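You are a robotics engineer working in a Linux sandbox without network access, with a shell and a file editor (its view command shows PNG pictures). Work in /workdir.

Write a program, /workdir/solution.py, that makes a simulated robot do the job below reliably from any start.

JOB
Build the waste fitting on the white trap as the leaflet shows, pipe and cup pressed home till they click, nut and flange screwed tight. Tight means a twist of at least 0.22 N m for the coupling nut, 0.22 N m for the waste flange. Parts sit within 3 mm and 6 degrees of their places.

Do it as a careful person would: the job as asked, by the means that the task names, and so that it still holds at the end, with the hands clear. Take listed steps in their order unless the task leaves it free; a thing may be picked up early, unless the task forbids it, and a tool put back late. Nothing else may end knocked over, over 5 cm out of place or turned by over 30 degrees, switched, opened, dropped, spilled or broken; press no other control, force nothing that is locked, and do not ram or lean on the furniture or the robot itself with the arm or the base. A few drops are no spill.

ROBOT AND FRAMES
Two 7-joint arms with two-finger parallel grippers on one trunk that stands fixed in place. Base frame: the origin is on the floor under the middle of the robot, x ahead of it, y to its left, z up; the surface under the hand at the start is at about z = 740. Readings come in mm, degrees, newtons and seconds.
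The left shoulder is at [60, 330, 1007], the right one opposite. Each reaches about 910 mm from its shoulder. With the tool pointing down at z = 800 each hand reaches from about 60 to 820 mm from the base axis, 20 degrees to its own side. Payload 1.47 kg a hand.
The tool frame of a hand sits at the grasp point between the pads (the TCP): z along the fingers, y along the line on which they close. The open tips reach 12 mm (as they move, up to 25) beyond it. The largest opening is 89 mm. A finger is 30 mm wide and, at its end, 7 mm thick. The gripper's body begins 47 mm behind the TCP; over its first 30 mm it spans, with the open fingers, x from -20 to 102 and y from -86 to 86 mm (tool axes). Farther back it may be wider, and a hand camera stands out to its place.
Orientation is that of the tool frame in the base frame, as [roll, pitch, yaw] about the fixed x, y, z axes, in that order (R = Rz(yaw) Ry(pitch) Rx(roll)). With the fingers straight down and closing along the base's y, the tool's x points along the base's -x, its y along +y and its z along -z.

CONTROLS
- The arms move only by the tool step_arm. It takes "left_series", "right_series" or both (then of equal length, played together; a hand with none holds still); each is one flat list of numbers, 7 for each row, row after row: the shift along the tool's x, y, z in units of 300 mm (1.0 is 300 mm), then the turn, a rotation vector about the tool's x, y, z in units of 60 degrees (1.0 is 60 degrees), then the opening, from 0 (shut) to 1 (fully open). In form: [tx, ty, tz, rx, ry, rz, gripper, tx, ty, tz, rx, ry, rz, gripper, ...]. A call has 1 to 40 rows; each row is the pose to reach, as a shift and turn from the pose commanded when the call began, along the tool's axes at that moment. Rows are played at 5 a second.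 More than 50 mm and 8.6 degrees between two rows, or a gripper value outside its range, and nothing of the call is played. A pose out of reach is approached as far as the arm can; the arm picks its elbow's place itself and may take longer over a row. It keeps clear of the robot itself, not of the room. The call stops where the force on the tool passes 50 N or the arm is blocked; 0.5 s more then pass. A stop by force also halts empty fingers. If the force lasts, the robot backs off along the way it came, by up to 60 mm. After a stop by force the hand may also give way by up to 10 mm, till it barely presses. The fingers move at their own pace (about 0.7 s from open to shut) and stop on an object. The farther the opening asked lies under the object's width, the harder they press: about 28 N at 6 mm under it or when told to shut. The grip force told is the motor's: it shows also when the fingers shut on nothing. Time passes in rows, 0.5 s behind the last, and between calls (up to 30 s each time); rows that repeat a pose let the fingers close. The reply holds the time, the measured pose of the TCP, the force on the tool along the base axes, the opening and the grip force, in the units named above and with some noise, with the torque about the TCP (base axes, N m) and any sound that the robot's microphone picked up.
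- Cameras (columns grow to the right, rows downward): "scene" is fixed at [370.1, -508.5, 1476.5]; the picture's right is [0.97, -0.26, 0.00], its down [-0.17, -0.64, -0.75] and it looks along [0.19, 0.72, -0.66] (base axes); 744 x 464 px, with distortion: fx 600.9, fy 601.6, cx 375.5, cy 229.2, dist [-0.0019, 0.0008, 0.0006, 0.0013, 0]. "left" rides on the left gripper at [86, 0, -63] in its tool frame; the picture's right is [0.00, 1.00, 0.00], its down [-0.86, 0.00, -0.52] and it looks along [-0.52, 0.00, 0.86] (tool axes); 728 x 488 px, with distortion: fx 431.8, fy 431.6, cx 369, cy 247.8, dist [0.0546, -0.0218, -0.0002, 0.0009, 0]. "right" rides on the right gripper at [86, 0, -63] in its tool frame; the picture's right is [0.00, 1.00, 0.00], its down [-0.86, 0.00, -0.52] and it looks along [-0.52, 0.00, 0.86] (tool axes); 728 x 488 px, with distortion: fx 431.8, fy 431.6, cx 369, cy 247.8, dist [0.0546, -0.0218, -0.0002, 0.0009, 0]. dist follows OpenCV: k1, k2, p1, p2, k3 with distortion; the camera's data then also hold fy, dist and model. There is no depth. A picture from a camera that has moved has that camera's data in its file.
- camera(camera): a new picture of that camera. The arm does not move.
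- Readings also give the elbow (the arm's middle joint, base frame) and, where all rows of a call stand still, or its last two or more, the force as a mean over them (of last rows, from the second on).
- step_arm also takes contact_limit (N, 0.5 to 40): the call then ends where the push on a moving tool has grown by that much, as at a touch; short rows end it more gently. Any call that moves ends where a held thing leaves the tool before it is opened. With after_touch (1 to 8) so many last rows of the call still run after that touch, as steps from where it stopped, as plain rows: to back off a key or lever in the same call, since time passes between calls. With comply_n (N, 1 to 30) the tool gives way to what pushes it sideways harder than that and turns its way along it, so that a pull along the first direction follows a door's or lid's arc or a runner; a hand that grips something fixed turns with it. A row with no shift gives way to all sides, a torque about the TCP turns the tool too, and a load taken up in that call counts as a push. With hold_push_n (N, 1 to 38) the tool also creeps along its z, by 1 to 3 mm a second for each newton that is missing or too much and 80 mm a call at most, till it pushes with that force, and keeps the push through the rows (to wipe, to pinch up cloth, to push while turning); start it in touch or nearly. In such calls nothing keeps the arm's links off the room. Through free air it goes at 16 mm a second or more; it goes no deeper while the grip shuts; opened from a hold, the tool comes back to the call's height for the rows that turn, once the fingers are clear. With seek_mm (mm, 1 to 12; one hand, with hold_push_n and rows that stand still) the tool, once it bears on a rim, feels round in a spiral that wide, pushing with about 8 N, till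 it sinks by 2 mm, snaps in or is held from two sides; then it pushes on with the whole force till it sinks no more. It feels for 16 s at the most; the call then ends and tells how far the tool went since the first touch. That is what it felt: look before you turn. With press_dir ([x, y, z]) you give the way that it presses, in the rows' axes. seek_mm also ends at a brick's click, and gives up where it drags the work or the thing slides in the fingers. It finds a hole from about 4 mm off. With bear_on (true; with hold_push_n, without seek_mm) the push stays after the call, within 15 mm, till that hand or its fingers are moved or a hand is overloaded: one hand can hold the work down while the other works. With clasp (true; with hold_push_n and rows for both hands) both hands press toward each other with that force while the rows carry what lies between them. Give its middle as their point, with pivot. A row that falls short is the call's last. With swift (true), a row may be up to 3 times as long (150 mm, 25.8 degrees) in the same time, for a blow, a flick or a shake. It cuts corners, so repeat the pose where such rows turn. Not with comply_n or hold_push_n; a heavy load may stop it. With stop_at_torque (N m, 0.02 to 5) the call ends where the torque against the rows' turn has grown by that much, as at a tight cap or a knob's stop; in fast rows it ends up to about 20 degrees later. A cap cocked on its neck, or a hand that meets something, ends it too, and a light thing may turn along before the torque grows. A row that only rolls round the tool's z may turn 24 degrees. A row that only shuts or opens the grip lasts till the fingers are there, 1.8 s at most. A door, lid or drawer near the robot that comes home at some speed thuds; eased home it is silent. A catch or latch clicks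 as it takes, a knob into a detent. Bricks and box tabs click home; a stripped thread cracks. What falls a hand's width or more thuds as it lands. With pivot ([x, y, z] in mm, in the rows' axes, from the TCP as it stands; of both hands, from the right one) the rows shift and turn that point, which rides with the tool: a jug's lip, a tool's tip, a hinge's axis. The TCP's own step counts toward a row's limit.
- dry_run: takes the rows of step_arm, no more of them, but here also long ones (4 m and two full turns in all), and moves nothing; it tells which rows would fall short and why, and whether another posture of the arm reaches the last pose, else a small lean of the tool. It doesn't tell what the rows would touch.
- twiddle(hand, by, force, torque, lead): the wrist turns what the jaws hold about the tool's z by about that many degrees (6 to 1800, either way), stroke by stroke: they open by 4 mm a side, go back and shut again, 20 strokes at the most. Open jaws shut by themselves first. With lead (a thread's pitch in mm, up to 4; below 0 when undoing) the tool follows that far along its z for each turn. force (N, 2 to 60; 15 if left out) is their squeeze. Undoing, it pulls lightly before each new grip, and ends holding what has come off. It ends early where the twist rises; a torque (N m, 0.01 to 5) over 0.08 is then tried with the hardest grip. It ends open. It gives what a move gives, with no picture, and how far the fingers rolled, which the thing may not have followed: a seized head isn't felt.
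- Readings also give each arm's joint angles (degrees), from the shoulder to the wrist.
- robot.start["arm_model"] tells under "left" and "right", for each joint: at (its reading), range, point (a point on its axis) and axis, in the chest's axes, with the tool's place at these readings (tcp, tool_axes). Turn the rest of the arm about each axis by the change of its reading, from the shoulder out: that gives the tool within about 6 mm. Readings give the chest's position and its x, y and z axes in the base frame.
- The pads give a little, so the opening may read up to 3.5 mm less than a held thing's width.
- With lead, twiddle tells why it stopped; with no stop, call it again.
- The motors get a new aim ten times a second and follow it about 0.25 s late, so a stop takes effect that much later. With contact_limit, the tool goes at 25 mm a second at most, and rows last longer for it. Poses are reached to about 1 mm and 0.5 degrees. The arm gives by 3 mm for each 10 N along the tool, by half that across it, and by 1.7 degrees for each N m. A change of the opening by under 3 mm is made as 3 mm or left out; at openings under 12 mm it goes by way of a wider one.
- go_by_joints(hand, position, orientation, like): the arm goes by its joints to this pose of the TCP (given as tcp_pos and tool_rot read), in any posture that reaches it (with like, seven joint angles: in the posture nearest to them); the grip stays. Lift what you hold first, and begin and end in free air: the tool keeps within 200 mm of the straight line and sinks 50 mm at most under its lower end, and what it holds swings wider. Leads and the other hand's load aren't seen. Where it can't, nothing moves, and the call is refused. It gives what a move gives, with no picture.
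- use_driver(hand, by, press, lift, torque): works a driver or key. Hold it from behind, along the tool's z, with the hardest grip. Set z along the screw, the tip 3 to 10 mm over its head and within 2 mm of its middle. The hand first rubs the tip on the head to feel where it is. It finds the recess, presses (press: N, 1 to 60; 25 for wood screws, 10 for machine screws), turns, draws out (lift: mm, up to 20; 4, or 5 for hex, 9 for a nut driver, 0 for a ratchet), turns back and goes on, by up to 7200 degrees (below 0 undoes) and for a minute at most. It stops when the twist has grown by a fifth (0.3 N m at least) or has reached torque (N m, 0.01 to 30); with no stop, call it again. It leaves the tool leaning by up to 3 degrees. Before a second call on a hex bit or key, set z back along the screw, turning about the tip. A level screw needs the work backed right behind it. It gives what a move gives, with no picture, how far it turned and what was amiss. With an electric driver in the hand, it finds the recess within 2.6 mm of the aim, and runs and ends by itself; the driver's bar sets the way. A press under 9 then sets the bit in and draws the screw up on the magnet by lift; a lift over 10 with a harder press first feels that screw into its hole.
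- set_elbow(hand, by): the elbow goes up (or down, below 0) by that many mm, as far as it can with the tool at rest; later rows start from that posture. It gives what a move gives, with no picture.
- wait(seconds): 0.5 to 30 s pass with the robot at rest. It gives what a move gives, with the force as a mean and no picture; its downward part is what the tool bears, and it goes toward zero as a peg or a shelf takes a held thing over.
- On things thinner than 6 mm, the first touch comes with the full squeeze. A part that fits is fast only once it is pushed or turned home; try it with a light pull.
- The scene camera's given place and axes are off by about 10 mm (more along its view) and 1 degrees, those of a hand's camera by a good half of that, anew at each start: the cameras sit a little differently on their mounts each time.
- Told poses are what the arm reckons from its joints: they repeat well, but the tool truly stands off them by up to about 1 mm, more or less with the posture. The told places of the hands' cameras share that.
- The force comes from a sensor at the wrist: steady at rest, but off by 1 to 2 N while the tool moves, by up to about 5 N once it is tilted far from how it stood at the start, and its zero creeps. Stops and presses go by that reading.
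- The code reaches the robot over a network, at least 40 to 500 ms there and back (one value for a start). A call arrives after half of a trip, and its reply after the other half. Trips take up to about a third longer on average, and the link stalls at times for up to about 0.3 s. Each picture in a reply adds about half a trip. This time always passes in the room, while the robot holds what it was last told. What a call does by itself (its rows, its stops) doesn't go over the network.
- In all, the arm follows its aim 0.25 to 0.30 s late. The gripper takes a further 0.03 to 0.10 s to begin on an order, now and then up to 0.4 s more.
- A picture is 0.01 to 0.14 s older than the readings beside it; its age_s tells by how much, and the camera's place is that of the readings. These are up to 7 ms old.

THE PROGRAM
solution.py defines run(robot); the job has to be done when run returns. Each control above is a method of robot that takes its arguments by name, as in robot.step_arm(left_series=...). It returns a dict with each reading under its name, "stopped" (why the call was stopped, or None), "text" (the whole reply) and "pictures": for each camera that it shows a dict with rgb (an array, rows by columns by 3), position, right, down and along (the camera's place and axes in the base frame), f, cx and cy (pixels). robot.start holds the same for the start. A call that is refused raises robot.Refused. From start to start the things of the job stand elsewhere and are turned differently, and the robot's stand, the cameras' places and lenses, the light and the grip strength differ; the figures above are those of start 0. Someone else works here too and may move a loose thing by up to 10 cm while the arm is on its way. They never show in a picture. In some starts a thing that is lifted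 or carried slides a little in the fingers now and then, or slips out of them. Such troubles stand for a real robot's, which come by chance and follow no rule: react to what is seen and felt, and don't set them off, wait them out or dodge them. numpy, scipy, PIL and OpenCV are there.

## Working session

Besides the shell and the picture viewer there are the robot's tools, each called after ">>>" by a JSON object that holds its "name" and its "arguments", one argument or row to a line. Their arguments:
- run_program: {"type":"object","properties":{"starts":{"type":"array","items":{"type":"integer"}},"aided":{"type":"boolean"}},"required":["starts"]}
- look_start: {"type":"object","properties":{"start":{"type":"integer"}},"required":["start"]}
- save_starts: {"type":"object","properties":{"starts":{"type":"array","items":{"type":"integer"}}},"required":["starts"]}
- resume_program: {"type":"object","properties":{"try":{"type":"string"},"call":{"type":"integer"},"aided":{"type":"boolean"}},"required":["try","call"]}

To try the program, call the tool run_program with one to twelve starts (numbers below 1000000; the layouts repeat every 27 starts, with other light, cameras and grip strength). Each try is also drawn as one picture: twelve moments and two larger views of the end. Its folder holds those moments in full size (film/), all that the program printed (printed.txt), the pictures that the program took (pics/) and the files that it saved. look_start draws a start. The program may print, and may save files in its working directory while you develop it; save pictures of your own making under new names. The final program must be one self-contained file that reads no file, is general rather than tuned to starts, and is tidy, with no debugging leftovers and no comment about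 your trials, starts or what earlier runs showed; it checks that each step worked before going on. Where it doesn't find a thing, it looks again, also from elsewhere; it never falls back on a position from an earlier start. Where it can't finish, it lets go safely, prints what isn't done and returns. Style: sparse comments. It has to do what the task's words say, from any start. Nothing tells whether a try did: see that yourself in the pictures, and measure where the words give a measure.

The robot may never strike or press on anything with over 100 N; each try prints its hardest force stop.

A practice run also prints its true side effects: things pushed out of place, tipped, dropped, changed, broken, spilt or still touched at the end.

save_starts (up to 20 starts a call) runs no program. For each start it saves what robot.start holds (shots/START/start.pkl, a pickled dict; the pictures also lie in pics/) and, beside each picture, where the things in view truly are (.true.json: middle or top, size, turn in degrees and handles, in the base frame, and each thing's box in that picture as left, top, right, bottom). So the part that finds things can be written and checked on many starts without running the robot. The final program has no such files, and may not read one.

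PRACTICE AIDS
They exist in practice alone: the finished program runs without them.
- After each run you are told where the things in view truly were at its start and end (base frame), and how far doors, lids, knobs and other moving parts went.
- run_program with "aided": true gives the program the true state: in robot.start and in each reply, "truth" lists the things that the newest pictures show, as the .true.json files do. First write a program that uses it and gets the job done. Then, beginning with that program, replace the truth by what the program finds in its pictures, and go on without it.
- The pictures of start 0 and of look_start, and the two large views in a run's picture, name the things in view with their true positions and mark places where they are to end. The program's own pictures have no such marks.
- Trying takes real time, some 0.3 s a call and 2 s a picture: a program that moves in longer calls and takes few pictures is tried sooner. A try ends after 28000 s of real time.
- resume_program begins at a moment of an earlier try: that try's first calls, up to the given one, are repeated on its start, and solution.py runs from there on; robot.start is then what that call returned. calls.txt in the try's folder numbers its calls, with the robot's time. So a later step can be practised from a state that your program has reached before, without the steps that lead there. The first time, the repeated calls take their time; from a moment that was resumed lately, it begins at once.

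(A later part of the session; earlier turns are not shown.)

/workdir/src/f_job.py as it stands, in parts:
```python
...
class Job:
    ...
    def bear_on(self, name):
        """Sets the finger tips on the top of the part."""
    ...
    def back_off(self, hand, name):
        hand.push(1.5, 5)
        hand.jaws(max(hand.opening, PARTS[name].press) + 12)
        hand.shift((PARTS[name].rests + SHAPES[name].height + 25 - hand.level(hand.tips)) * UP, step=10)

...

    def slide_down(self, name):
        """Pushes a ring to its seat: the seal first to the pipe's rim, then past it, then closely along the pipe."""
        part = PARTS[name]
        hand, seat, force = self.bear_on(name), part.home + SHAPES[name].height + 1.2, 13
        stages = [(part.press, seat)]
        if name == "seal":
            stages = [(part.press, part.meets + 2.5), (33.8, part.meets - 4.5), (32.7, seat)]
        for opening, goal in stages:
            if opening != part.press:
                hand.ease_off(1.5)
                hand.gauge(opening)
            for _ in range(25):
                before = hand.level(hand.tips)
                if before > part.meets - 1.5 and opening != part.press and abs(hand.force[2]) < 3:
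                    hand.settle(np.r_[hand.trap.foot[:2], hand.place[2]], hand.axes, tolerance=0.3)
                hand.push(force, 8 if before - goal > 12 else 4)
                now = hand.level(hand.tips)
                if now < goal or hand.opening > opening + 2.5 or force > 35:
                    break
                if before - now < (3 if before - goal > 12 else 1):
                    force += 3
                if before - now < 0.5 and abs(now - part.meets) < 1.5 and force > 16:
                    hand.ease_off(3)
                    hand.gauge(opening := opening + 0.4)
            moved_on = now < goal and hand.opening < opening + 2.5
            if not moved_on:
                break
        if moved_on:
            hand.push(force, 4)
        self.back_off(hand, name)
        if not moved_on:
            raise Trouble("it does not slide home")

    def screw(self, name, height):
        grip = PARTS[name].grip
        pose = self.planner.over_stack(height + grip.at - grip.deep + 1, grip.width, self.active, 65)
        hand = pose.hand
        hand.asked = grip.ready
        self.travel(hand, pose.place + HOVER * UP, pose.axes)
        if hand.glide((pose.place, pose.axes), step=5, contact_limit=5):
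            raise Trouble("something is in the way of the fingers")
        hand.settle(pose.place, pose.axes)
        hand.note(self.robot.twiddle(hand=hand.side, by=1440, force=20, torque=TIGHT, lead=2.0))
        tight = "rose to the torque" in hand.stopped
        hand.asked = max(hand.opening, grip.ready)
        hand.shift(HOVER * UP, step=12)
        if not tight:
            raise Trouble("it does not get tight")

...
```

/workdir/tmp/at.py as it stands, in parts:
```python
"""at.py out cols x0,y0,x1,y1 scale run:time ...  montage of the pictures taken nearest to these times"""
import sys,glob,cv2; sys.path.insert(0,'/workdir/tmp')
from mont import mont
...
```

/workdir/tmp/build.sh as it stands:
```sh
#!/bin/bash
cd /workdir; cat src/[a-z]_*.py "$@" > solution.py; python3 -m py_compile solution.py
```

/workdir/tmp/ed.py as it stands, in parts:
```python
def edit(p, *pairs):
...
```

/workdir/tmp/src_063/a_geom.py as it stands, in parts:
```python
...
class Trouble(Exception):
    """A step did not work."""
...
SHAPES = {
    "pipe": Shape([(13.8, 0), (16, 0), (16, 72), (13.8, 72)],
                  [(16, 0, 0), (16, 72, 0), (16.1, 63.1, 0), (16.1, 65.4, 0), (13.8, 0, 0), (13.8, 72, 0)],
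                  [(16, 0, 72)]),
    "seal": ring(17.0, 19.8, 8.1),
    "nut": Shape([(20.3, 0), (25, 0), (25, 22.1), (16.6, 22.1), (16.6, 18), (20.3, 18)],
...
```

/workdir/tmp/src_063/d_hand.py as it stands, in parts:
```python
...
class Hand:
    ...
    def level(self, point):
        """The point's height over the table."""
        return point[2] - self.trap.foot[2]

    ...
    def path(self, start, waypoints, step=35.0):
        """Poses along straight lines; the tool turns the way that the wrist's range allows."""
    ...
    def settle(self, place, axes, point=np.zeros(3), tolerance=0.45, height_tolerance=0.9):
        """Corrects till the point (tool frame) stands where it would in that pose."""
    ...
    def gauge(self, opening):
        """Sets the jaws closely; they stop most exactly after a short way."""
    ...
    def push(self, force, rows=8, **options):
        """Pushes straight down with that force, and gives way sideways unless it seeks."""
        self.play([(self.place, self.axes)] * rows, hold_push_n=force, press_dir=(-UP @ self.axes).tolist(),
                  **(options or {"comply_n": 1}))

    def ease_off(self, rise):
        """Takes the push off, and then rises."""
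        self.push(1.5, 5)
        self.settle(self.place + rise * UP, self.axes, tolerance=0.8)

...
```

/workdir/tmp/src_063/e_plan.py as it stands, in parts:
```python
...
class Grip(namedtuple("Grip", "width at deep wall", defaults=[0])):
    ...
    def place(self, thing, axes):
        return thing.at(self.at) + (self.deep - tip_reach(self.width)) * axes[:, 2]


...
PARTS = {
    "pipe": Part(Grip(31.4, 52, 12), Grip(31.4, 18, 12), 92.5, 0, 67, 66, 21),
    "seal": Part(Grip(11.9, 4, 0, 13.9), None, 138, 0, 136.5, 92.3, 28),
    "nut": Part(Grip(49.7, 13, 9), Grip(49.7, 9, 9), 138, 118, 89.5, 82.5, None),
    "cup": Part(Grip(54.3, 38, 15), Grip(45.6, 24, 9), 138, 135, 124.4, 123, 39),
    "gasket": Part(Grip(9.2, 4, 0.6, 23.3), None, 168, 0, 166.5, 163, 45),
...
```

```bash
cd /workdir && tmp/build.sh tmp/x_log.py
```

```text
(no output)
```

>>> {"name": "run_program", "arguments": {
  "starts": [137,138,139,140,141,142,143,144,145,146,147,148],
  "aided": true
}}

```text
start 137: the program ran to its end; ended at 1029 s after 479 calls; force stops 0; side effects: none; picture: runs/065_start137/film.png
truly, at the start (base frame, mm): pipe seal middle [701.0, 50.0, 744.0], turned -72.0 degrees; waste gasket middle [708.0, -374.0, 744.0], turned 71.0 degrees; basin plug middle [492.0, -305.0, 755.0], turned 12.0 degrees; tail pipe middle [661.0, 204.0, 756.0], turned -95.0 degrees; coupling nut middle [580.0, 91.0, 751.0], turned -126.0 degrees; waste cup middle [424.0, -49.0, 762.0], turned 36.0 degrees; waste flange middle [468.0, -154.0, 754.0], turned -161.0 degrees
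truly, at the end (base frame, mm): waste gasket middle [600.0, -50.0, 908.0], turned 106.0 degrees; basin plug middle [601.0, -50.0, 916.0], turned 42.0 degrees; tail pipe middle [600.0, -50.0, 842.0], turned 105.0 degrees; coupling nut middle [600.0, -50.0, 833.0], turned -164.0 degrees; waste cup middle [600.0, -50.0, 886.0], turned 47.0 degrees; waste flange middle [600.0, -50.0, 906.0], turned -168.0 degrees
276 seal: it is no longer where it was
314 seal: it slipped out of the fingers
1028 the waste fitting is built

start 138: the program ran to its end; ended at 755 s after 338 calls; force stops 0; side effects: none; picture: runs/065_start138/film.png
truly, at the start (base frame, mm): pipe seal middle [567.0, 204.0, 744.0], turned -78.0 degrees; waste gasket middle [456.0, 156.0, 744.0], turned -104.0 degrees; basin plug middle [471.0, -227.0, 755.0], turned 19.0 degrees; tail pipe middle [740.0, 253.0, 756.0], turned -152.0 degrees; coupling nut middle [482.0, 2.0, 751.0], turned 27.0 degrees; waste cup middle [703.0, -38.0, 762.0], turned -126.0 degrees; waste flange middle [676.0, -137.0, 754.0], turned 118.0 degrees
truly, at the end (base frame, mm): waste gasket middle [600.0, 49.0, 908.0], turned -102.0 degrees; basin plug middle [600.0, 49.0, 916.0], turned 58.0 degrees; tail pipe middle [600.0, 50.0, 842.0], turned -104.0 degrees; coupling nut middle [600.0, 50.0, 833.0], turned 31.0 degrees; waste cup middle [600.0, 50.0, 886.0], turned -116.0 degrees; waste flange middle [600.0, 50.0, 906.0], turned 131.0 degrees
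754 the waste fitting is built

start 139: the program ran to its end; ended at 666 s after 351 calls; force stops 0; side effects: none; picture: runs/065_start139/film.png
truly, at the start (base frame, mm): pipe seal middle [575.0, 217.0, 744.0], turned -130.0 degrees; waste gasket middle [514.0, -177.0, 744.0], turned 122.0 degrees; basin plug middle [716.0, -178.0, 755.0], turned -173.0 degrees; tail pipe middle [589.0, 126.0, 756.0], turned 127.0 degrees; coupling nut middle [716.0, 96.0, 751.0], turned -170.0 degrees; waste cup middle [611.0, -172.0, 762.0], turned -142.0 degrees; waste flange middle [705.0, -384.0, 754.0], turned 136.0 degrees
truly, at the end (base frame, mm): pipe seal middle [600.0, -50.0, 836.0], turned -151.0 degrees; waste gasket middle [601.0, -50.0, 908.0], turned 129.0 degrees; basin plug middle [599.0, -50.0, 916.0], turned -163.0 degrees; tail pipe middle [600.0, -50.0, 842.0], turned 60.0 degrees; coupling nut middle [600.0, -50.0, 833.0], turned -135.0 degrees; waste cup middle [600.0, -50.0, 886.0], turned -166.0 degrees; waste flange middle [600.0, -50.0, 906.0], turned 144.0 degrees
271 nut: it is no longer where it was
665 the waste fitting is built

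start 140: the program ran to its end; ended at 654 s after 342 calls; force stops 0; side effects: none; picture: runs/065_start140/film.png
truly, at the start (base frame, mm): pipe seal middle [529.0, 21.0, 744.0], turned -159.0 degrees; waste gasket middle [589.0, -108.0, 744.0], turned -75.0 degrees; basin plug middle [693.0, -212.0, 755.0], turned 36.0 degrees; tail pipe middle [539.0, 245.0, 756.0], turned 52.0 degrees; coupling nut middle [747.0, 205.0, 751.0], turned -152.0 degrees; waste cup middle [666.0, 229.0, 762.0], turned -79.0 degrees; waste flange middle [499.0, 106.0, 754.0], turned 140.0 degrees
truly, at the end (base frame, mm): waste gasket middle [650.0, 50.0, 908.0], turned -54.0 degrees; tail pipe middle [650.0, 50.0, 842.0], turned 135.0 degrees; coupling nut middle [650.0, 50.0, 833.0], turned -169.0 degrees; waste cup middle [650.0, 50.0, 886.0], turned -82.0 degrees; waste flange middle [650.0, 50.0, 906.0], turned 159.0 degrees
612 plug: it is no longer where it was
654 the waste fitting is built

start 141: the program ran to its end; ended at 971 s after 432 calls; force stops 0; side effects: none; picture: runs/065_start141/film.png
truly, at the start (base frame, mm): pipe seal middle [716.0, -51.0, 744.0], turned 52.0 degrees; waste gasket middle [575.0, -80.0, 744.0], turned -101.0 degrees; basin plug middle [451.0, -112.0, 755.0], turned -9.0 degrees; tail pipe middle [713.0, 179.0, 756.0], turned 156.0 degrees; coupling nut middle [604.0, 192.0, 751.0], turned 103.0 degrees; waste cup middle [443.0, 58.0, 762.0], turned 125.0 degrees; waste flange middle [583.0, -224.0, 754.0], turned -5.0 degrees
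truly, at the end (base frame, mm): waste gasket middle [600.0, 50.0, 908.0], turned -77.0 degrees; basin plug middle [600.0, 49.0, 916.0], turned 9.0 degrees; tail pipe middle [600.0, 50.0, 842.0], turned -102.0 degrees; coupling nut middle [600.0, 50.0, 833.0], turned 82.0 degrees; waste cup middle [600.0, 50.0, 886.0], turned 117.0 degrees; waste flange middle [600.0, 50.0, 906.0], turned 8.0 degrees
395 seal: it does not slide home
970 the waste fitting is built

start 142: the program ran to its end; ended at 776 s after 366 calls; force stops 0; side effects: none; picture: runs/065_start142/film.png
truly, at the start (base frame, mm): pipe seal middle [538.0, -33.0, 744.0], turned 121.0 degrees; waste gasket middle [443.0, 113.0, 744.0], turned 151.0 degrees; basin plug middle [552.0, -147.0, 755.0], turned -155.0 degrees; tail pipe middle [526.0, 138.0, 756.0], turned 55.0 degrees; coupling nut middle [499.0, 380.0, 751.0], turned 77.0 degrees; waste cup middle [529.0, -239.0, 762.0], turned 150.0 degrees; waste flange middle [680.0, -66.0, 754.0], turned -9.0 degrees
truly, at the end (base frame, mm): waste gasket middle [601.0, 99.0, 908.0], turned 156.0 degrees; basin plug middle [600.0, 100.0, 916.0], turned -141.0 degrees; tail pipe middle [600.0, 100.0, 842.0], turned -104.0 degrees; coupling nut middle [600.0, 100.0, 833.0], turned 38.0 degrees; waste cup middle [600.0, 100.0, 886.0], turned 178.0 degrees; waste flange middle [600.0, 100.0, 906.0], turned -3.0 degrees
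593 flange: it is no longer where it was
776 the waste fitting is built

start 143: the program ran to its end; ended at 881 s after 382 calls; force stops 0; side effects: none; picture: runs/065_start143/film.png
truly, at the start (base frame, mm): pipe seal middle [680.0, -42.0, 744.0], turned -177.0 degrees; waste gasket middle [401.0, -64.0, 744.0], turned 22.0 degrees; basin plug middle [478.0, 103.0, 755.0], turned 108.0 degrees; tail pipe middle [668.0, 343.0, 756.0], turned 76.0 degrees; coupling nut middle [572.0, 280.0, 751.0], turned 167.0 degrees; waste cup middle [368.0, 38.0, 762.0], turned -33.0 degrees; waste flange middle [795.0, -257.0, 754.0], turned -97.0 degrees
truly, at the end (base frame, mm): waste gasket middle [601.0, 50.0, 908.0], turned 23.0 degrees; basin plug middle [600.0, 50.0, 916.0], turned 92.0 degrees; tail pipe middle [600.0, 50.0, 842.0], turned -106.0 degrees; coupling nut middle [600.0, 50.0, 833.0], turned 134.0 degrees; waste cup middle [600.0, 50.0, 886.0], turned -23.0 degrees; waste flange middle [600.0, 50.0, 906.0], turned -80.0 degrees
880 the waste fitting is built

start 144: the program ran to its end; ended at 842 s after 428 calls; force stops 0; side effects: none; picture: runs/065_start144/film.png
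truly, at the start (base frame, mm): pipe seal middle [565.0, 356.0, 744.0], turned 87.0 degrees; waste gasket middle [700.0, -106.0, 744.0], turned -52.0 degrees; basin plug middle [490.0, 125.0, 755.0], turned 58.0 degrees; tail pipe middle [720.0, 298.0, 756.0], turned -120.0 degrees; coupling nut middle [688.0, 451.0, 751.0], turned 95.0 degrees; waste cup middle [728.0, -8.0, 762.0], turned -27.0 degrees; waste flange middle [609.0, -40.0, 754.0], turned 107.0 degrees
truly, at the end (base frame, mm): waste gasket middle [601.0, 150.0, 908.0], turned -57.0 degrees; basin plug middle [600.0, 150.0, 916.0], turned 71.0 degrees; tail pipe middle [600.0, 150.0, 842.0], turned 51.0 degrees; coupling nut middle [600.0, 150.0, 833.0], turned 61.0 degrees; waste cup middle [600.0, 150.0, 886.0], turned -13.0 degrees; waste flange middle [600.0, 150.0, 906.0], turned 119.0 degrees
112 pipe: it slipped out of the fingers
841 the waste fitting is built

start 145: the program ran to its end; ended at 767 s after 409 calls; force stops 0; side effects: none; picture: runs/065_start145/film.png
truly, at the start (base frame, mm): pipe seal middle [613.0, 443.0, 744.0], turned 115.0 degrees; waste gasket middle [623.0, -76.0, 744.0], turned -166.0 degrees; basin plug middle [725.0, -64.0, 755.0], turned 31.0 degrees; tail pipe middle [541.0, 328.0, 756.0], turned 62.0 degrees; coupling nut middle [688.0, 320.0, 751.0], turned -110.0 degrees; waste cup middle [519.0, 218.0, 762.0], turned 122.0 degrees; waste flange middle [663.0, -201.0, 754.0], turned 2.0 degrees
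truly, at the end (base frame, mm): waste gasket middle [601.0, 100.0, 908.0], turned -138.0 degrees; tail pipe middle [600.0, 100.0, 842.0], turned 50.0 degrees; coupling nut middle [600.0, 100.0, 833.0], turned -147.0 degrees; waste cup middle [600.0, 100.0, 886.0], turned 126.0 degrees; waste flange middle [600.0, 100.0, 906.0], turned 13.0 degrees
107 pipe: it slipped out of the fingers
227 seal: it slipped out of the fingers
766 the waste fitting is built

start 146: the program ran to its end; ended at 653 s after 349 calls; force stops 0; side effects: none; picture: runs/065_start146/film.png
truly, at the start (base frame, mm): pipe seal middle [523.0, 154.0, 744.0], turned 135.0 degrees; waste gasket middle [475.0, -94.0, 744.0], turned 36.0 degrees; basin plug middle [624.0, -327.0, 755.0], turned -119.0 degrees; tail pipe middle [469.0, 24.0, 756.0], turned -129.0 degrees; coupling nut middle [560.0, 249.0, 751.0], turned -132.0 degrees; waste cup middle [664.0, 74.0, 762.0], turned 165.0 degrees; waste flange middle [706.0, -259.0, 754.0], turned -68.0 degrees
truly, at the end (base frame, mm): waste gasket middle [600.0, -50.0, 908.0], turned 54.0 degrees; basin plug middle [600.0, -50.0, 916.0], turned -96.0 degrees; tail pipe middle [600.0, -50.0, 842.0], turned 60.0 degrees; coupling nut middle [600.0, -50.0, 833.0], turned -157.0 degrees; waste cup middle [600.0, -50.0, 886.0], turned 165.0 degrees; waste flange middle [600.0, -50.0, 906.0], turned -78.0 degrees
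653 the waste fitting is built

start 147: the program ran to its end; ended at 772 s after 362 calls; force stops 0; side effects: none; picture: runs/065_start147/film.png
truly, at the start (base frame, mm): pipe seal middle [685.0, 281.0, 744.0], turned 79.0 degrees; waste gasket middle [561.0, -95.0, 744.0], turned 105.0 degrees; basin plug middle [643.0, -42.0, 755.0], turned -70.0 degrees; tail pipe middle [538.0, 141.0, 756.0], turned 142.0 degrees; coupling nut middle [754.0, 262.0, 751.0], turned -166.0 degrees; waste cup middle [555.0, 251.0, 762.0], turned 152.0 degrees; waste flange middle [442.0, -75.0, 754.0], turned -75.0 degrees
truly, at the end (base frame, mm): waste gasket middle [650.0, 100.0, 908.0], turned 126.0 degrees; basin plug middle [651.0, 100.0, 916.0], turned -56.0 degrees; tail pipe middle [650.0, 100.0, 842.0], turned 132.0 degrees; coupling nut middle [650.0, 100.0, 833.0], turned 151.0 degrees; waste cup middle [650.0, 100.0, 886.0], turned 139.0 degrees; waste flange middle [650.0, 100.0, 906.0], turned -63.0 degrees
771 the waste fitting is built

start 148: the program ran to its end; ended at 706 s after 358 calls; force stops 0; side effects: none; picture: runs/065_start148/film.png
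truly, at the start (base frame, mm): pipe seal middle [455.0, 342.0, 744.0], turned 70.0 degrees; waste gasket middle [519.0, -9.0, 744.0], turned -168.0 degrees; basin plug middle [577.0, -182.0, 755.0], turned 87.0 degrees; tail pipe middle [757.0, 410.0, 756.0], turned -56.0 degrees; coupling nut middle [677.0, 300.0, 751.0], turned -116.0 degrees; waste cup middle [563.0, 245.0, 762.0], turned 139.0 degrees; waste flange middle [672.0, -42.0, 754.0], turned 155.0 degrees
truly, at the end (base frame, mm): waste gasket middle [600.0, 100.0, 908.0], turned -149.0 degrees; basin plug middle [600.0, 100.0, 916.0], turned 115.0 degrees; tail pipe middle [600.0, 100.0, 842.0], turned 46.0 degrees; coupling nut middle [600.0, 100.0, 833.0], turned -152.0 degrees; waste cup middle [600.0, 100.0, 886.0], turned 126.0 degrees; waste flange middle [600.0, 100.0, 906.0], turned 141.0 degrees
706 the waste fitting is built
```

```bash
cd /workdir; python tmp/summ.py 065; sed -n '/== seal/,/== nut/p' runs/065_start141/log.txt | cut -c1-170
```

```text
065_start137 pi 28N 64.0 se 16N 90.4 nu N 80.9 cu 28N 123.1 ga 13N 163.3 fl N 151.1 pl 6N 159.8
      114 pipe lay
      211 pipe ['the right tool went since the first touch: [0.3, -0.2, 0.0]']
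      211 pipe seek
065_start138 pi 28N 64.6 se 13N 90.5 nu N 81.8 cu 28N 123.5 ga 13N 163.5 fl N 151.6 pl N 159.3
      115 pipe lay
065_start139 pi 28N 64.1 se 13N 90.1 nu N 81.5 cu 35N 123.8 ga 16N 163.1 fl N 152.3 pl 6N 159.5
065_start140 pi 28N 64.6 se 13N 90.9 nu N 82.2 cu 28N 123.7 ga 13N 163.3 fl N 151.3 pl N 159.3
065_start141 pi 28N 64.3 se 37N 91.1 nu N 81.8 cu 20N 123.4 ga 13N 163.7 fl N 151.7 pl 6N 159.5
      124 pipe lay
065_start142 pi 28N 64.8 se 13N 91.7 nu N 80.5 cu 35N 123.6 ga 13N 163.7 fl N 151.9 pl 6N 158.8
      418 nut ['fingers rolled: 1100.0', 'strokes: 8', 'stopped: the twist at the wrist rose to the torque asked for']
065_start143 pi 28N 65.8 se 19N 89.9 nu N 81.2 cu 28N 123.6 ga 16N 163.3 fl N 151.5 pl 6N 159.2
      126 pipe lay
065_start144 pi 28N 64.8 se 16N 90.8 nu N 81.5 cu 28N 123.9 ga 16N 163.6 fl N 151.9 pl 6N 159.3
      108 pipe lay
      151 pipe lay
      580 gasket lay
065_start145 pi 28N 64.4 se 28N 91.9 nu N 81.6 cu 35N 123.8 ga 13N 163.8 fl N 152.3 pl 6N 161.3
065_start146 pi 20N 64.3 se 16N 92.7 nu N 81.5 cu 20N 123.6 ga 13N 163.7 fl N 152.0 pl 6N 159.4
065_start147 pi 28N 64.4 se 31N 92.7 nu N 81.7 cu 20N 123.4 ga 13N 163.6 fl N 151.6 pl 6N 159.6
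065_start148 pi 20N 64.7 se 13N 92.1 nu N 82.3 cu 28N 123.8 ga 13N 163.4 fl 6N 152.0 pl 6N 159.8
 237 == seal
 237 take right [708.3 -38.4 768.3] [30. -0.  0.] effort 12
 260   touch True low corner -0.2 [-0.1  0.5  0.6]
 264   shut w 10.9 low corner 3.8 [ 0.   0.3 -0.1]
 266   load [-0.2 -0.2 -0.1] turn 0.5 [0.83, 0.83] w 10.9 err [ 0.4 -0.3 -0.6] tilt 1/0
 270   load [0.2 0.2 0.2] turn 0.1 [0.8, 0.8] w 10.9 err [ 0.1 -0.2 -0.1] tilt 0/0
 273   load [-0.2  0.  -0.3] turn 0.0 [0.82, 0.82] w 10.9 err [ 0.3 -0.  -0.7] tilt 0/0
 279   let go r [591.6  61.1 905.2] [40.  0.  0.] w10.9 F[0.  0.5 0.3] [  0.    0.2 137.1]
 281   push 9  tips [ -8.4  11.3 140. ] w 10.9 [-0.6  0.2  8.7]
 285   push 2.5  tips [ -8.8  11.8 139.9] w 14.4 [-2.  -0.1  2.8]
 298   stack [  0.3  -0.2 135.5] 0.9 err [ 0.5  0.1 -1. ] tilt 1/1
 305   gauge 28 -> 28.2 asked 28.0
 313   push 13  tips [  0.6   1.  142.9] w 28.2 [-1.5 -0.6 12.2]
 315   push 16  tips [  0.3   1.2 140.8] w 28.5 [ 0.1  0.4 13.9]
 316   push 16  tips [  0.3   1.1 139.4] w 28.5 [-0.2  0.6 15.3]
 326   gauge 33.8 -> 33.9 asked 33.8
 335   push 16  tips [  0.1   0.5 138.8] w 34.6 [-2.7 -1.3 13.9]
 336   push 16  tips [  0.    0.5 138.6] w 34.9 [-1.1 -0.7 15.2]
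 345   gauge 34.199999999999996 -> 33.9 asked 34.2
 354   push 19  tips [  0.    0.4 138.5] w 34.9 [-3.8 -1.9 16.1]
 355   push 19  tips [  0.    0.2 134.7] w 34.9 [-0.4  0.3 15.2]
 357   push 19  tips [  0.2  -0.  130.2] w 34.9 [ 0.8  0.9 14.9]
 367   gauge 32.7 -> 32.6 asked 32.7
 370   push 19  tips [ -0.   -0.2 126.1] w 31.7 [-1.1  0.1 15.3]
 373   push 19  tips [ -0.1  -0.2 126.1] w 31.7 [ 1.1  1.  18.3]
 376   push 22  tips [ -0.   -0.2 126.1] w 31.7 [-0.5  0.3 22.2]
 378   push 25  tips [  0.   -0.2 126.1] w 31.7 [-0.1 -0.2 25.1]
 381   push 28  tips [ -0.   -0.2 126.1] w 31.7 [-0.1  0.7 28.2]
 383   push 31  tips [ -0.2  -0.3 126.1] w 31.7 [ 0.4  0.6 31.6]
 386   push 34  tips [ -0.1  -0.2 126. ] w 31.7 [ 0.2 -0.2 34.7]
 389   push 37  tips [ -0.1  -0.3 125.9] w 31.7 [ 0.4  1.  37.7]
 395 !! seal: it does not slide home
 401   stack [  0.5  -0.1 118.4] 0.8 err [ 0.8  0.1 -0.1] tilt 0/1
 401 == seal
 403   stack [  0.4  -0.  118.3] 0.81 err [ 0.7  0.1 -0.2] tilt 0/1
 410   gauge 28 -> 28.2 asked 28.0
 421   push 13  tips [  0.8   0.5 137.2] w 29.1 [-0.9 -1.1 10.8]
 430   gauge 33.8 -> 33.9 asked 33.8
 433   push 13  tips [ -0.2   0.3 125.4] w 34.9 [-5.  -2.2 11.2]
 444   gauge 32.7 -> 32.3 asked 32.3
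 447   push 13  tips [ -0.4   0.5 125.3] w 32.6 [ 0.8  0.4 12.5]
 450   push 16  tips [ -0.6   0.5 124.9] w 33.3 [ 0.7  0.2 15.6]
 452   push 19  tips [ -0.7   0.3 117.2] w 33.3 [ 0.7  0.1 15.3]
 455   push 19  tips [ -0.7   0.1 107.8] w 33.3 [ 0.8  0.  15.3]
 457   push 19  tips [ -0.8   0.2 103.3] w 33.3 [ 0.5  0.1 15.4]
 458   push 19  tips [-0.7  0.3 99.9] w 33.3 [ 0.  -0.1 16.2]
 460   push 19  tips [-0.6  0.3 99.7] w 33.3 [ 0.5  1.  18.2]
 462   >> ['stopped in row 4 (right hand): the held thing left the tool']
 468   stack [-0.3 -0.2 91.1] 0.77 err [-0.1  0.  -1.5] tilt 1/0
 468 state nut after call 237
 468 == nut
```

```bash
cd /workdir && for r in 065_start147 065_start145 061_start110; do sed -n '/== seal/,/== nut/p' runs/$r/log.txt | grep -A40 "gauge 28" | cut -c1-120; echo; done; sed -n '/== gasket/,/== flange/p' runs/064_start133/log.txt | tail -16 | cut -c1-120
```

```text
 250   gauge 28 -> 27.5 asked 28.1
 260   push 13  tips [  0.4  -0.2 143.8] w 28.6 [-2.1  0.8 12.5]
 262   push 16  tips [  0.2  -0.1 142.7] w 28.6 [-1.9  0.8 15.7]
 264   push 16  tips [  0.1  -0.  142.6] w 28.6 [ 0.4  0.1 15.2]
 265   push 19  tips [  0.1  -0.2 142.3] w 28.9 [-0.8  0.6 18.8]
 267   push 22  tips [  0.3  -0.4 141.9] w 29.2 [-0.8  0.6 22. ]
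 269   push 25  tips [  0.2  -0.4 140.7] w 29.2 [ 0.   0.4 23.9]
 270   push 25  tips [  0.2  -0.5 139.3] w 29.2 [ 0.5  0.3 23.8]
 272   >> ['stopped in row 5 (left hand): the held thing left the tool']
 277   gauge 33.8 -> 33.7 asked 33.8
 285   push 25  tips [  0.3  -1.6 136.1] w 34.7 [-3.6  1.4 18.5]
 287   push 25  tips [ -0.3  -1.1 127.6] w 34.0 [ 1.2  0.  14.7]
 289   >> ['stopped in row 4 (left hand): the held thing left the tool']
 293   gauge 32.7 -> 32.6 asked 32.7
 296   push 25  tips [  0.5  -0.4 120.5] w 31.6 [-2.   1.4 22.5]
 299   push 25  tips [  0.7  -0.2 118.8] w 31.6 [ 0.5  0.4 24.2]
 301   push 28  tips [  0.6  -0.3 116.3] w 31.6 [ 1.1  0.  25.9]
 304   push 31  tips [ -1.4   0.3 103.9] w 31.6 [ 2.8 -0.9 19.4]
 305   push 31  tips [ -0.9   0.1 100.3] w 31.6 [ 0.5  0.  26.7]
 307   push 31  tips [ -0.9   0.  100.1] w 31.6 [-0.7  0.5 30.9]
 315   stack [-0.2  0.4 92.7] 0.81 err [-1.2  1.   0.4] tilt 0/0
 315 state nut after call 167
 315 == nut

 295   gauge 28 -> 27.6 asked 28.0
 300   push 13  tips [  0.5  -0.5 142.4] w 27.9 [-1.9  0.7 11.9]
 302   push 16  tips [  0.5  -0.2 141.4] w 27.9 [-1.4  0.3 13.8]
 303   push 19  tips [  0.1  -0.2 139.5] w 27.9 [-0.3  0.  16.2]
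 311   gauge 33.8 -> 33.6 asked 33.8
 317   push 19  tips [  0.   -0.2 138.8] w 34.8 [-2.9  1.1 16.7]
 319   push 19  tips [ -0.1  -0.1 135.9] w 34.8 [-0.2  0.1 16. ]
 320   push 19  tips [ -0.   -0.1 132.8] w 34.8 [ 0.   0.1 16.1]
 327   gauge 32.7 -> 32.9 asked 32.7
 330   push 19  tips [ -1.    0.3 131.5] w 31.5 [-1.8  0.7 19.2]
 333   push 19  tips [ -1.2   0.1 127.1] w 31.5 [-0.1  1.1 18.3]
 335   push 19  tips [ -1.2   0.2 126.9] w 31.5 [ 1.1  0.1 18.2]
 338   push 22  tips [ -1.1   0.3 125.7] w 31.5 [ 1.  -0.3 20.1]
 340   push 25  tips [ -1.3   0.3 123.1] w 31.5 [ 1.1 -0.8 23.4]
 342   push 28  tips [ -1.1   0.3 119.5] w 31.5 [-0.5 -0.3 25.7]
 344   push 28  tips [ -1.4   0.4 115.1] w 31.5 [ 1.8 -0.7 25.5]
 347   push 28  tips [ -1.4   0.4 110.8] w 31.5 [ 0.4  0.4 25.9]
 348   push 28  tips [ -1.6   0.3 108.4] w 31.5 [-0.2  0.6 26.8]
 350   push 28  tips [ -1.6   0.6 105.9] w 31.5 [ 1.5 -0.5 25.4]
 351   push 28  tips [ -1.6   0.4 103.9] w 31.5 [ 1.2 -0.4 25.5]
 352   push 28  tips [ -1.8   0.4 101.5] w 31.5 [ 1.2 -0.4 25.5]
 354   push 28  tips [ -1.8   0.6 100.1] w 31.5 [ 1.6 -0.5 26.7]
 361   stack [-0.5  0.1 91.9] 0.82 err [-0.6  1.2  0.5] tilt 1/1
 361 state nut after call 225
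 361 == nut

 252   gauge 28 -> 28.2 asked 28.0
 260   push 13  tips [  0.1  -0.3 142.3] w 28.2 [-1.2  0.1 11. ]
 261   push 16  tips [ -0.1  -0.2 140.6] w 28.5 [-0.7  0.3 14. ]
 263   push 16  tips [ -0.   -0.1 140.4] w 28.5 [ 0.6 -1.  14.8]
 271   gauge 33.8 -> 33.9 asked 33.8
 273   push 16  tips [  0.2  -0.3 140.4] w 34.6 [-2.7  1.  13.8]
 274   push 16  tips [  0.4  -0.1 140.3] w 34.9 [-1.7  0.6 15.8]
 276   push 19  tips [  0.1  -0.2 137.2] w 34.9 [ 0.  -0.7 15.8]
 277   push 19  tips [ -0.   -0.4 133.5] w 34.9 [-0.4 -0.4 15.9]
 279   push 19  tips [  0.2  -0.2 129.4] w 34.9 [-0.3  0.3 16. ]
 286   gauge 32.7 -> 32.6 asked 32.7
 289   push 19  tips [  0.2   0.3 126.6] w 33.3 [ 0.   0.1 15.4]
 291   push 19  tips [  0.1   0.3 126.5] w 33.3 [ 0.4 -0.1 18.6]
 293   push 22  tips [ -0.1   0.2 126. ] w 32.0 [ 0.9 -0.3 20.9]
 296   push 25  tips [ -0.1   0.1 124.1] w 32.0 [ 1.  -0.2 23.2]
 298   push 28  tips [ -0.3   0.3 120.7] w 32.0 [ 1.6 -1.4 25.7]
 300   push 28  tips [ -0.1   0.2 117. ] w 32.0 [ 0.   0.5 26.6]
 302   push 28  tips [ -0.2   0.4 113.2] w 32.0 [ 1.1 -1.1 25.6]
 304   push 28  tips [ -0.3   0.6 111. ] w 32.0 [ 0.6 -0.9 25.7]
 305   push 28  tips [ -0.4   0.5 108.5] w 32.0 [ 0.7 -1.  25.5]
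 307   push 28  tips [ -0.5   0.5 106. ] w 32.0 [ 0.8 -1.  25.7]
 308   push 28  tips [ -0.6   0.6 103.7] w 32.0 [ 1.  -1.1 26. ]
 309   push 28  tips [ -0.6   0.7 101.3] w 32.0 [ 0.6 -0.7 26.6]
 311   push 28  tips [-0.8  0.6 99.7] w 32.0 [ 0.5 -0.7 28.4]
 318   stack [ 0.2  0.2 92.5] 0.83 err [0.3 0.1 0.7] tilt 1/0
 318 state nut after call 193
 318 == nut

 472   let go l [658.  120.2 936.6] [-29.   9.   0.] w9.1 F[0.4 0.2 0.1] [ -0.1  -0.3 166.8]
 474   push 9  tips [ 11.6  20.1 171.2] w 9.1 [-0.8  0.4  9.1]
 478   push 2.5  tips [ 11.7  20.1 171.3] w 12.2 [ 0.3 -0.1  2.7]
 489   stack [  0.5   0.1 166.7] 0.81 err [-0.3 -1.4  1.5] tilt 3/4
 494   gauge 45 -> 44.8 asked 45.0
 499   push 13  tips [ -0.1  -0.6 173.5] w 45.8 [-1.6  1.  12.2]
 501   push 13  tips [ -0.1  -0.6 173.4] w 45.8 [-0.6  0.2 12.3]
 502   push 16  tips [ -0.2  -0.7 173.4] w 46.5 [ 0.2 -0.2 15.4]
 504   push 19  tips [ -0.2  -0.8 173.3] w 46.9 [-1.2  0.3 18.8]
 505   push 22  tips [ -0.3  -0.7 173.3] w 45.5 [ 0.4 -0.3 21.3]
 507   push 25  tips [ -0.3  -1.  173.3] w 45.8 [ 0.2 -0.9 24.8]
 508   push 28  tips [ -0.4  -1.1 173.2] w 46.5 [ 0.2 -0.2 27.8]
 510   push 28  tips [ -0.5  -1.  173.2] w 46.5 [ 0.7  0.4 27.8]
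 515   stack [ -0.6   0.4 163.8] 0.85 err [-0.7 -1.2  0.6] tilt 0/0
 515 state flange after call 279
 515 == flange
```

```bash
cd /workdir && for r in 065_start137 064_start129 061_start111 061_start101; do sed -n '/== pipe/,/== seal/p' runs/$r/log.txt | tail -32 | cut -c1-150; echo; done
```

```text
  98   repose [ 41. -37. -44. 130. -25.  79.   9.]
 113   shut w 31.2 low corner 3.7 [-0.3 -0.5  0.2]
 114   load [-0.3  0.5 -0.1] turn 0.2 [0.65, 0.54] w 31.2 err [ 0.2 -0.7  0.9] tilt 90/90
 114 lay down
 125   let go l [662.  183.5 769. ] [-88.  -0.   0.] w31.2 F[-0.5 -0.5  0.7] [ 59.5 286.   15.8]
 130   repose [-10.  35.  32.  82. -18.  69. -64.]
 136 loose seal(702,49) pipe(661,200,t90 b-87) nut(581,90) cup(424,-49) gasket(708,-376) flange(470,-155) plug(492,-304)
 136 take right [663.  175.3 769.4] [93. 45.  0.] effort 190
 156   shut w 31.2 low corner 1.9 [0.  0.5 0.2]
 158   load [-1.2  0.4  1.1] turn 0.5 [0.76, 0.77] w 31.2 err [-1.2  0.9 -0. ] tilt 90/90
 163   load [ 0.4  0.  -0.1] turn 0.1 [0.75, 0.76] w 31.2 err [0.2 0.7 2.4] tilt 0/0
 167   load [-0.4 -0.3 -0.2] turn 0.5 [0.72, 0.72] w 31.2 err [-0.2  0.2  2.4] tilt 0/0
 177   push 6  tips [  0.7  -1.6 113.3] w 31.2 [0.7 0.3 6.3]
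 178   load [-0.2  0.3  0. ] turn 0.3 [0.74, 0.76] w 31.2 err [-0.  -0.1  2.9] tilt 1/0
 181   load [ 0.4 -0.3  0.1] turn 0.4 [0.73, 0.73] w 31.2 err [-0.5  0.6  2. ] tilt 1/0
 185   load [-0.2  0.  -0.1] turn 0.5 [0.75, 0.75] w 31.2 err [-0.   0.5  2.1] tilt 1/1
 192   push 6  tips [  0.7  -2.3 114.4] w 31.2 [0.6 0.6 0.3]
 193   load [-0.6 -0.3  0.5] turn 0.6 [0.73, 0.74] w 31.2 err [0.2 0.1 2.8] tilt 0/0
 211   >> ['the right tool went since the first touch: [0.3, -0.2, 0.0]']
 211   push 8 {'seek_mm': 4} tips [  1.4  -1.9 113.2] w 31.2 [-1.3  0.4  9.4]
 215   load [0.5 0.  0.2] turn 0.2 [0.69, 0.71] w 31.2 err [ 0.1 -0.7  2. ] tilt 0/0
 218   load [-0.1 -0.2 -0.2] turn 0.9 [0.7, 0.71] w 31.2 err [ 0.  -0.5  1.9] tilt 1/0
 224   let go r [596.5 -34.9 870.8] [105. -46.   1.] w31.2 F[0.4 0.1 1.3] [ 0.5  0.3 69.4]
 233   stack [-0.5 -0.4 65.3] 0.7 err [-1.3 -1.1 -1.6] tilt 1/0
 238   gauge 21 -> 21.1 asked 21.0
 248   push 12  tips [  1.2   0.7 139.8] w 21.6 [-0.7 -1.  12.3]
 251   push 20  tips [  0.7   1.1 139.7] w 16.8 [-0.8  0.  19.3]
 254   >> ['heard: snap', 'stopped in row 8 (right hand): the held thing left the tool']
 254   push 28  tips [  0.7   0.5 138.7] w 21.1 [-0.3 -0.3  1.8]
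 261   stack [-0.5 -0.4 64. ] 0.71 err [-1.3 -0.9 -1.8] tilt 1/0
 261 state seal after call 120
 261 == seal

  66 == pipe
  66 take right [469.1 -18.5 768.8] [66. 45.  0.] effort 187
  83 !! pipe: it is no longer where it was
  85   repose [  -1.   -2.   35.  138.   81.   23. -103.]
  91   repose [ 35. -33. -40. 131. -21.  77.   5.]
  97 loose pipe(481,98,t90 b-106) gasket(383,-53) seal(698,285) flange(681,-90) cup(622,-344) plug(624,-215) nut(656,184)
  97 == pipe
  97 take right [474.9  74.6 768.8] [74. 45.  0.] effort 186
 116   shut w 32.0 low corner 1.2 [-0.6 -0.2  2.7]
 117   load [ 0.7  0.8 -0.1] turn 0.3 [0.79, 0.63] w 32.0 err [0.5 1.  0.8] tilt 90/90
 124   load [-0.3 -0.8 -0. ] turn 0.6 [0.74, 0.51] w 32.0 err [-0.8  1.6  1.1] tilt 0/1
 127   load [0.3 0.2 0.4] turn 0.6 [0.76, 0.76] w 32.0 err [-1.   1.9  0.6] tilt 1/0
 133   push 6  tips [ -1.6   3.2 128.4] w 32.0 [-3.4 -0.5  3.5]
 134   load [-0.2 -0.4 -0. ] turn 0.7 [0.75, 0.56] w 32.0 err [-0.3  1.3  1.1] tilt 1/2
 136   load [0.  0.  0.2] turn 0.4 [0.69, 0.69] w 32.0 err [-0.3  1.5  0.2] tilt 0/2
 138   load [ 0.2  0.  -0.1] turn 0.2 [0.74, 0.74] w 32.0 err [-0.6  1.5  0.2] tilt 0/2
 144   push 6  tips [ -1.8   3.1 128.8] w 32.0 [-3.2 -0.4  3.6]
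 145   load [0.1 0.1 0.3] turn 0.5 [0.77, 0.77] w 32.0 err [-0.8  1.3  0.6] tilt 1/2
 154   >> ['the right tool went since the first touch: [-1.0, -1.5, 0.2]', 'stopped in row 8 (right hand): it sank and bears again, or is held from tw
 154   push 8 {'seek_mm': 4} tips [ -3.2   1.9 112.5] w 32.0 [-3.3  0.   4.4]
 157   load [-0.3  0.  -0.2] turn 0.3 [0.71, 0.72] w 32.0 err [-0.7  1.9  0.5] tilt 1/2
 158   load [ 0.  -0.2 -0.1] turn 0.3 [0.75, 0.75] w 32.0 err [-0.8  2.   0.9] tilt 0/1
 168   let go r [607.8  39.2 869.4] [-57. -46.   0.] w32.0 F[-4.4 -1.   4.1] [ 0.2 -0.4 68. ]
 176   stack [ 0.2 -0.3 65.8] 0.69 err [-0.   0.6 -1. ] tilt 1/0
 180   gauge 21 -> 20.8 asked 21.0
 189   push 12  tips [  0.6   0.7 140.3] w 20.8 [-1.2 -0.9 11.5]
 191   >> ['heard: snap']
 191   push 20  tips [ -0.5   0.1 139.1] w 21.3 [-1.3 -0.9 19.5]
 198   stack [-0.6 -1.  64.4] 0.68 err [-0.7 -0.  -1.4] tilt 1/0
 198 state seal after call 114
 198 == seal

  85   repose [ 34. -33. -39. 131. -21.  76.   5.]
 101   shut w 31.3 low corner 2.9 [0.1 0.4 0.1]
 103   load [-0.1 -0.2 -0.1] turn 0.2 [0.59, 0.6] w 31.3 err [-0.5 -0.1  0.4] tilt 90/90
 103 lay down
 111   let go l [666.  254.3 768.5] [68. -0. -0.] w31.3 F[-0.1  0.3  0.3] [ 46.6 156.4  15.9]
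 119 loose gasket(455,155) seal(567,203) pipe(657,231,t90 b-112) cup(702,-37) flange(676,-137) nut(482,2) plug(468,-226)
 119 take left [651.5 216.8 768.2] [68. -0.  0.] effort 4
 125 !! pipe: it is no longer where it was
 130 loose gasket(455,155) seal(567,203) pipe(660,240,t90 b69) cup(702,-37) flange(676,-137) nut(482,2) plug(468,-226)
 130 == pipe
 130 take left [669.2 263.3 768.5] [-111.   45.   -0.] effort 189
 144   shut w 31.3 low corner -0.4 [-2.4  1.2 -0.3]
 146   load [-0.6 -0.6  0.7] turn 0.3 [0.87, 0.59] w 31.3 err [-0.2  0.1 -1.4] tilt 90/90
 150   load [-0.1  0.8  0.4] turn 0.6 [0.85, 0.81] w 31.3 err [ 0.1 -0.7  1.7] tilt 1/0
 153   load [ 0.  -0.3 -0.4] turn 0.0 [0.83, 0.83] w 31.3 err [ 0.3 -1.8  1.2] tilt 1/0
 160   push 6  tips [  1.4   2.4 117.3] w 31.3 [ 0.2 -0.3  0.2]
 161   load [0.1 0.  0.2] turn 0.2 [0.85, 0.85] w 31.3 err [-0.1 -1.5  1.2] tilt 1/1
 164   load [-0.2 -0.1  0.1] turn 0.2 [0.83, 0.83] w 31.3 err [-0.3 -1.3  1.3] tilt 1/1
 166   load [ 0.2  0.  -0.4] turn 0.1 [0.85, 0.84] w 31.3 err [-0.3 -1.   1.2] tilt 1/1
 173   push 6  tips [  1.2   3.  123.9] w 31.3 [-0.1 -1.1  0. ]
 174   load [0.1 0.  0.2] turn 0.3 [0.86, 0.86] w 31.3 err [ 0.4 -1.1  1. ] tilt 1/1
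 192   >> ['the left tool went since the first touch: [0.3, -2.3, -0.2]']
 192   push 8 {'seek_mm': 4} tips [  0.5   0.8 111.8] w 31.3 [ 1.7 11.6  7.3]
 193   let go l [596.9  34.2 869.4] [-101.  -46.    0.] w31.3 F[2.4 2.2 1.4] [-0.6 -2.4 68.2]
 201   stack [ 0.6 -0.2 65.8] 0.7 err [-0.1 -0.3 -0.6] tilt 1/0
 205   gauge 21 -> 21.3 asked 21.0
 214   push 12  tips [  1.   -0.4 138.1] w 21.6 [-1.1  0.8 12.3]
 217   >> ['heard: snap']
 217   push 20  tips [  1.1   0.7 136.3] w 20.8 [ 0.5  0.5 18.1]
 223   stack [-0.1  0.7 64.3] 0.65 err [-0.4  0.5 -1.2] tilt 1/0
 223 state seal after call 120
 223 == seal

  75 == pipe
  75 take right [480.5  67.6 768.6] [114.  45.   0.] effort 189
  90   repose [  8.  50.  41.  60. -31.  80. -96.]
 105   shut w 31.6 low corner 0.4 [-1.6  0.8  1.9]
 107   load [ 0.  -0.1  0.2] turn 0.6 [0.83, 0.84] w 31.6 err [-0.4 -0.1 -0.7] tilt 90/90
 117   load [-0.3 -0.1  0.2] turn 0.5 [0.8, 0.8] w 31.3 err [-0.7  0.7  0.1] tilt 0/1
 124   load [ 0.1 -0.1 -0.1] turn 0.2 [0.81, 0.81] w 31.3 err [-0.7  0.3 -0. ] tilt 1/1
 133   push 6  tips [ -1.8   5.  113.1] w 31.3 [-1.5  1.5  1.5]
 134   load [-0.2 -0.  -0. ] turn 0.3 [0.85, 0.86] w 31.3 err [-0.7  1.3  0.7] tilt 1/1
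 137   load [ 0.1  0.1 -0.7] turn 0.2 [0.82, 0.83] w 31.3 err [-1.1  1.1  0.2] tilt 1/1
 140   load [-0.   0.   0.5] turn 0.1 [0.79, 0.8] w 31.3 err [-0.9  0.4  0.8] tilt 1/1
 150   push 6  tips [ -1.5   4.7 115.1] w 31.3 [-1.3  1.2  1.5]
 152   load [-0.  -0.2  0.4] turn 0.2 [0.85, 0.84] w 31.3 err [-0.5  1.1  0.6] tilt 1/1
 160   >> ['the right tool went since the first touch: [-1.0, -1.1, 0.1]', 'stopped in row 8 (right hand): it sank and bears again, or is held from tw
 160   push 8 {'seek_mm': 4} tips [ -2.4   4.3 111.7] w 31.3 [-0.8  1.3  1.4]
 161   let go r [651.6 -13.1 869.5] [-72. -46.   2.] w31.3 F[-1.   1.1  1.4] [-1.   2.2 68.8]
 170   stack [ 0.4  0.4 66.1] 0.72 err [-0.8 -0.5 -0.9] tilt 1/0
 185   gauge 21 -> 21.6 asked 21.4
 197   push 12  tips [  0.3   0.1 139.1] w 21.6 [-0.9 -0.9 12.4]
 199   push 20  tips [ -0.2  -0.4 139.2] w 21.9 [ 0.  -0.5 19.2]
 202   >> ['heard: snap']
 202   push 28  tips [ -0.6  -0.6 137.6] w 18.4 [ 0.1 -0.5 27.7]
 209   stack [-0.4 -0.4 64.1] 0.7 err [-1.4 -1.2 -1.9] tilt 1/0
 209 state seal after call 108
 209 == seal
```

```bash
cd /workdir/tmp && cat > /tmp/e8.py <<'EOF'
import sys; sys.path.insert(0,'/workdir/tmp')
from ed import edit
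edit('e_plan.py',('92.5, 0, 67, 66, 21)','92.5, 0, 70, 66, 21)'))
edit('f_job.py',
('''    def slide_down(self, name):''','''    def screw(self''','''    def slide_down(self, name):
        """Pushes a ring to its seat: the seal first to the pipe's rim, then past it, then closely along the pipe."""
        part = PARTS[name]
        hand, seat, force = self.bear_on(name), part.home + SHAPES[name].height + 1.2, 13
        stages = [(part.press, seat)]
        if name == "seal":
            stages = [(part.press, part.meets + 2.5), (33.8, part.meets - 4.5), (32.7, seat)]
        for opening, goal in stages:
            if opening != part.press:
                hand.ease_off(1.5)
                hand.gauge(opening)
            for _ in range(25):
                before = hand.level(hand.tips)
                if before > part.meets - 1.5 and opening != part.press and abs(hand.force[2]) < 3:
                    hand.settle(np.r_[hand.trap.foot[:2], hand.place[2]], hand.axes, tolerance=0.3)
                hand.push(force, 8 if before - goal > 12 else 4)
                now, spread = hand.level(hand.tips), hand.opening - opening
                arrived = now < goal + (force - 13) / 15 and spread < 2.5
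                if arrived or spread > 2.5 or force > 35:
                    break
                if before - now < (3 if before - goal > 12 else 1):
                    force += 3
                on_rim = abs(now - part.meets) < 1.5 and force > 16
                if before - now < 1 and spread < -0.5 or before - now < 0.5 and on_rim:
                    hand.ease_off(3 * on_rim)
                    hand.gauge(opening := opening + 0.4)
            if not arrived:
                self.back_off(hand, name)
                raise Trouble("it does not slide home")
        hand.push(force, 4)
        self.back_off(hand, name)

'''))
EOF
python /tmp/e8.py; cd ..; grep -h -A30 "== gasket" runs/06[1345]_*/log.txt | grep "push 1[36]" | awk '{gsub(/[\[\]]/," "); print $7}' | sort -n | uniq -c | tr '\n' ';'; tmp/build.sh tmp/x_log.py
```

```text
      1 170.7;      1 170.8;      1 171.4;      1 171.5;      1 171.6;      2 171.7;      2 171.8;      6 171.9;      4 172.;      8 172.1;      5 172.2;     12 172.3;      8 172.4;      4 172.5;      8 172.6;      8 172.7;      7 172.8;      8 172.9;      5 173.;      3 173.4;      1 173.5;      1 173.6;      1 173.7;      1 173.8;      2 173.9;      2 174.;      1 174.4;      1 175.3;
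```

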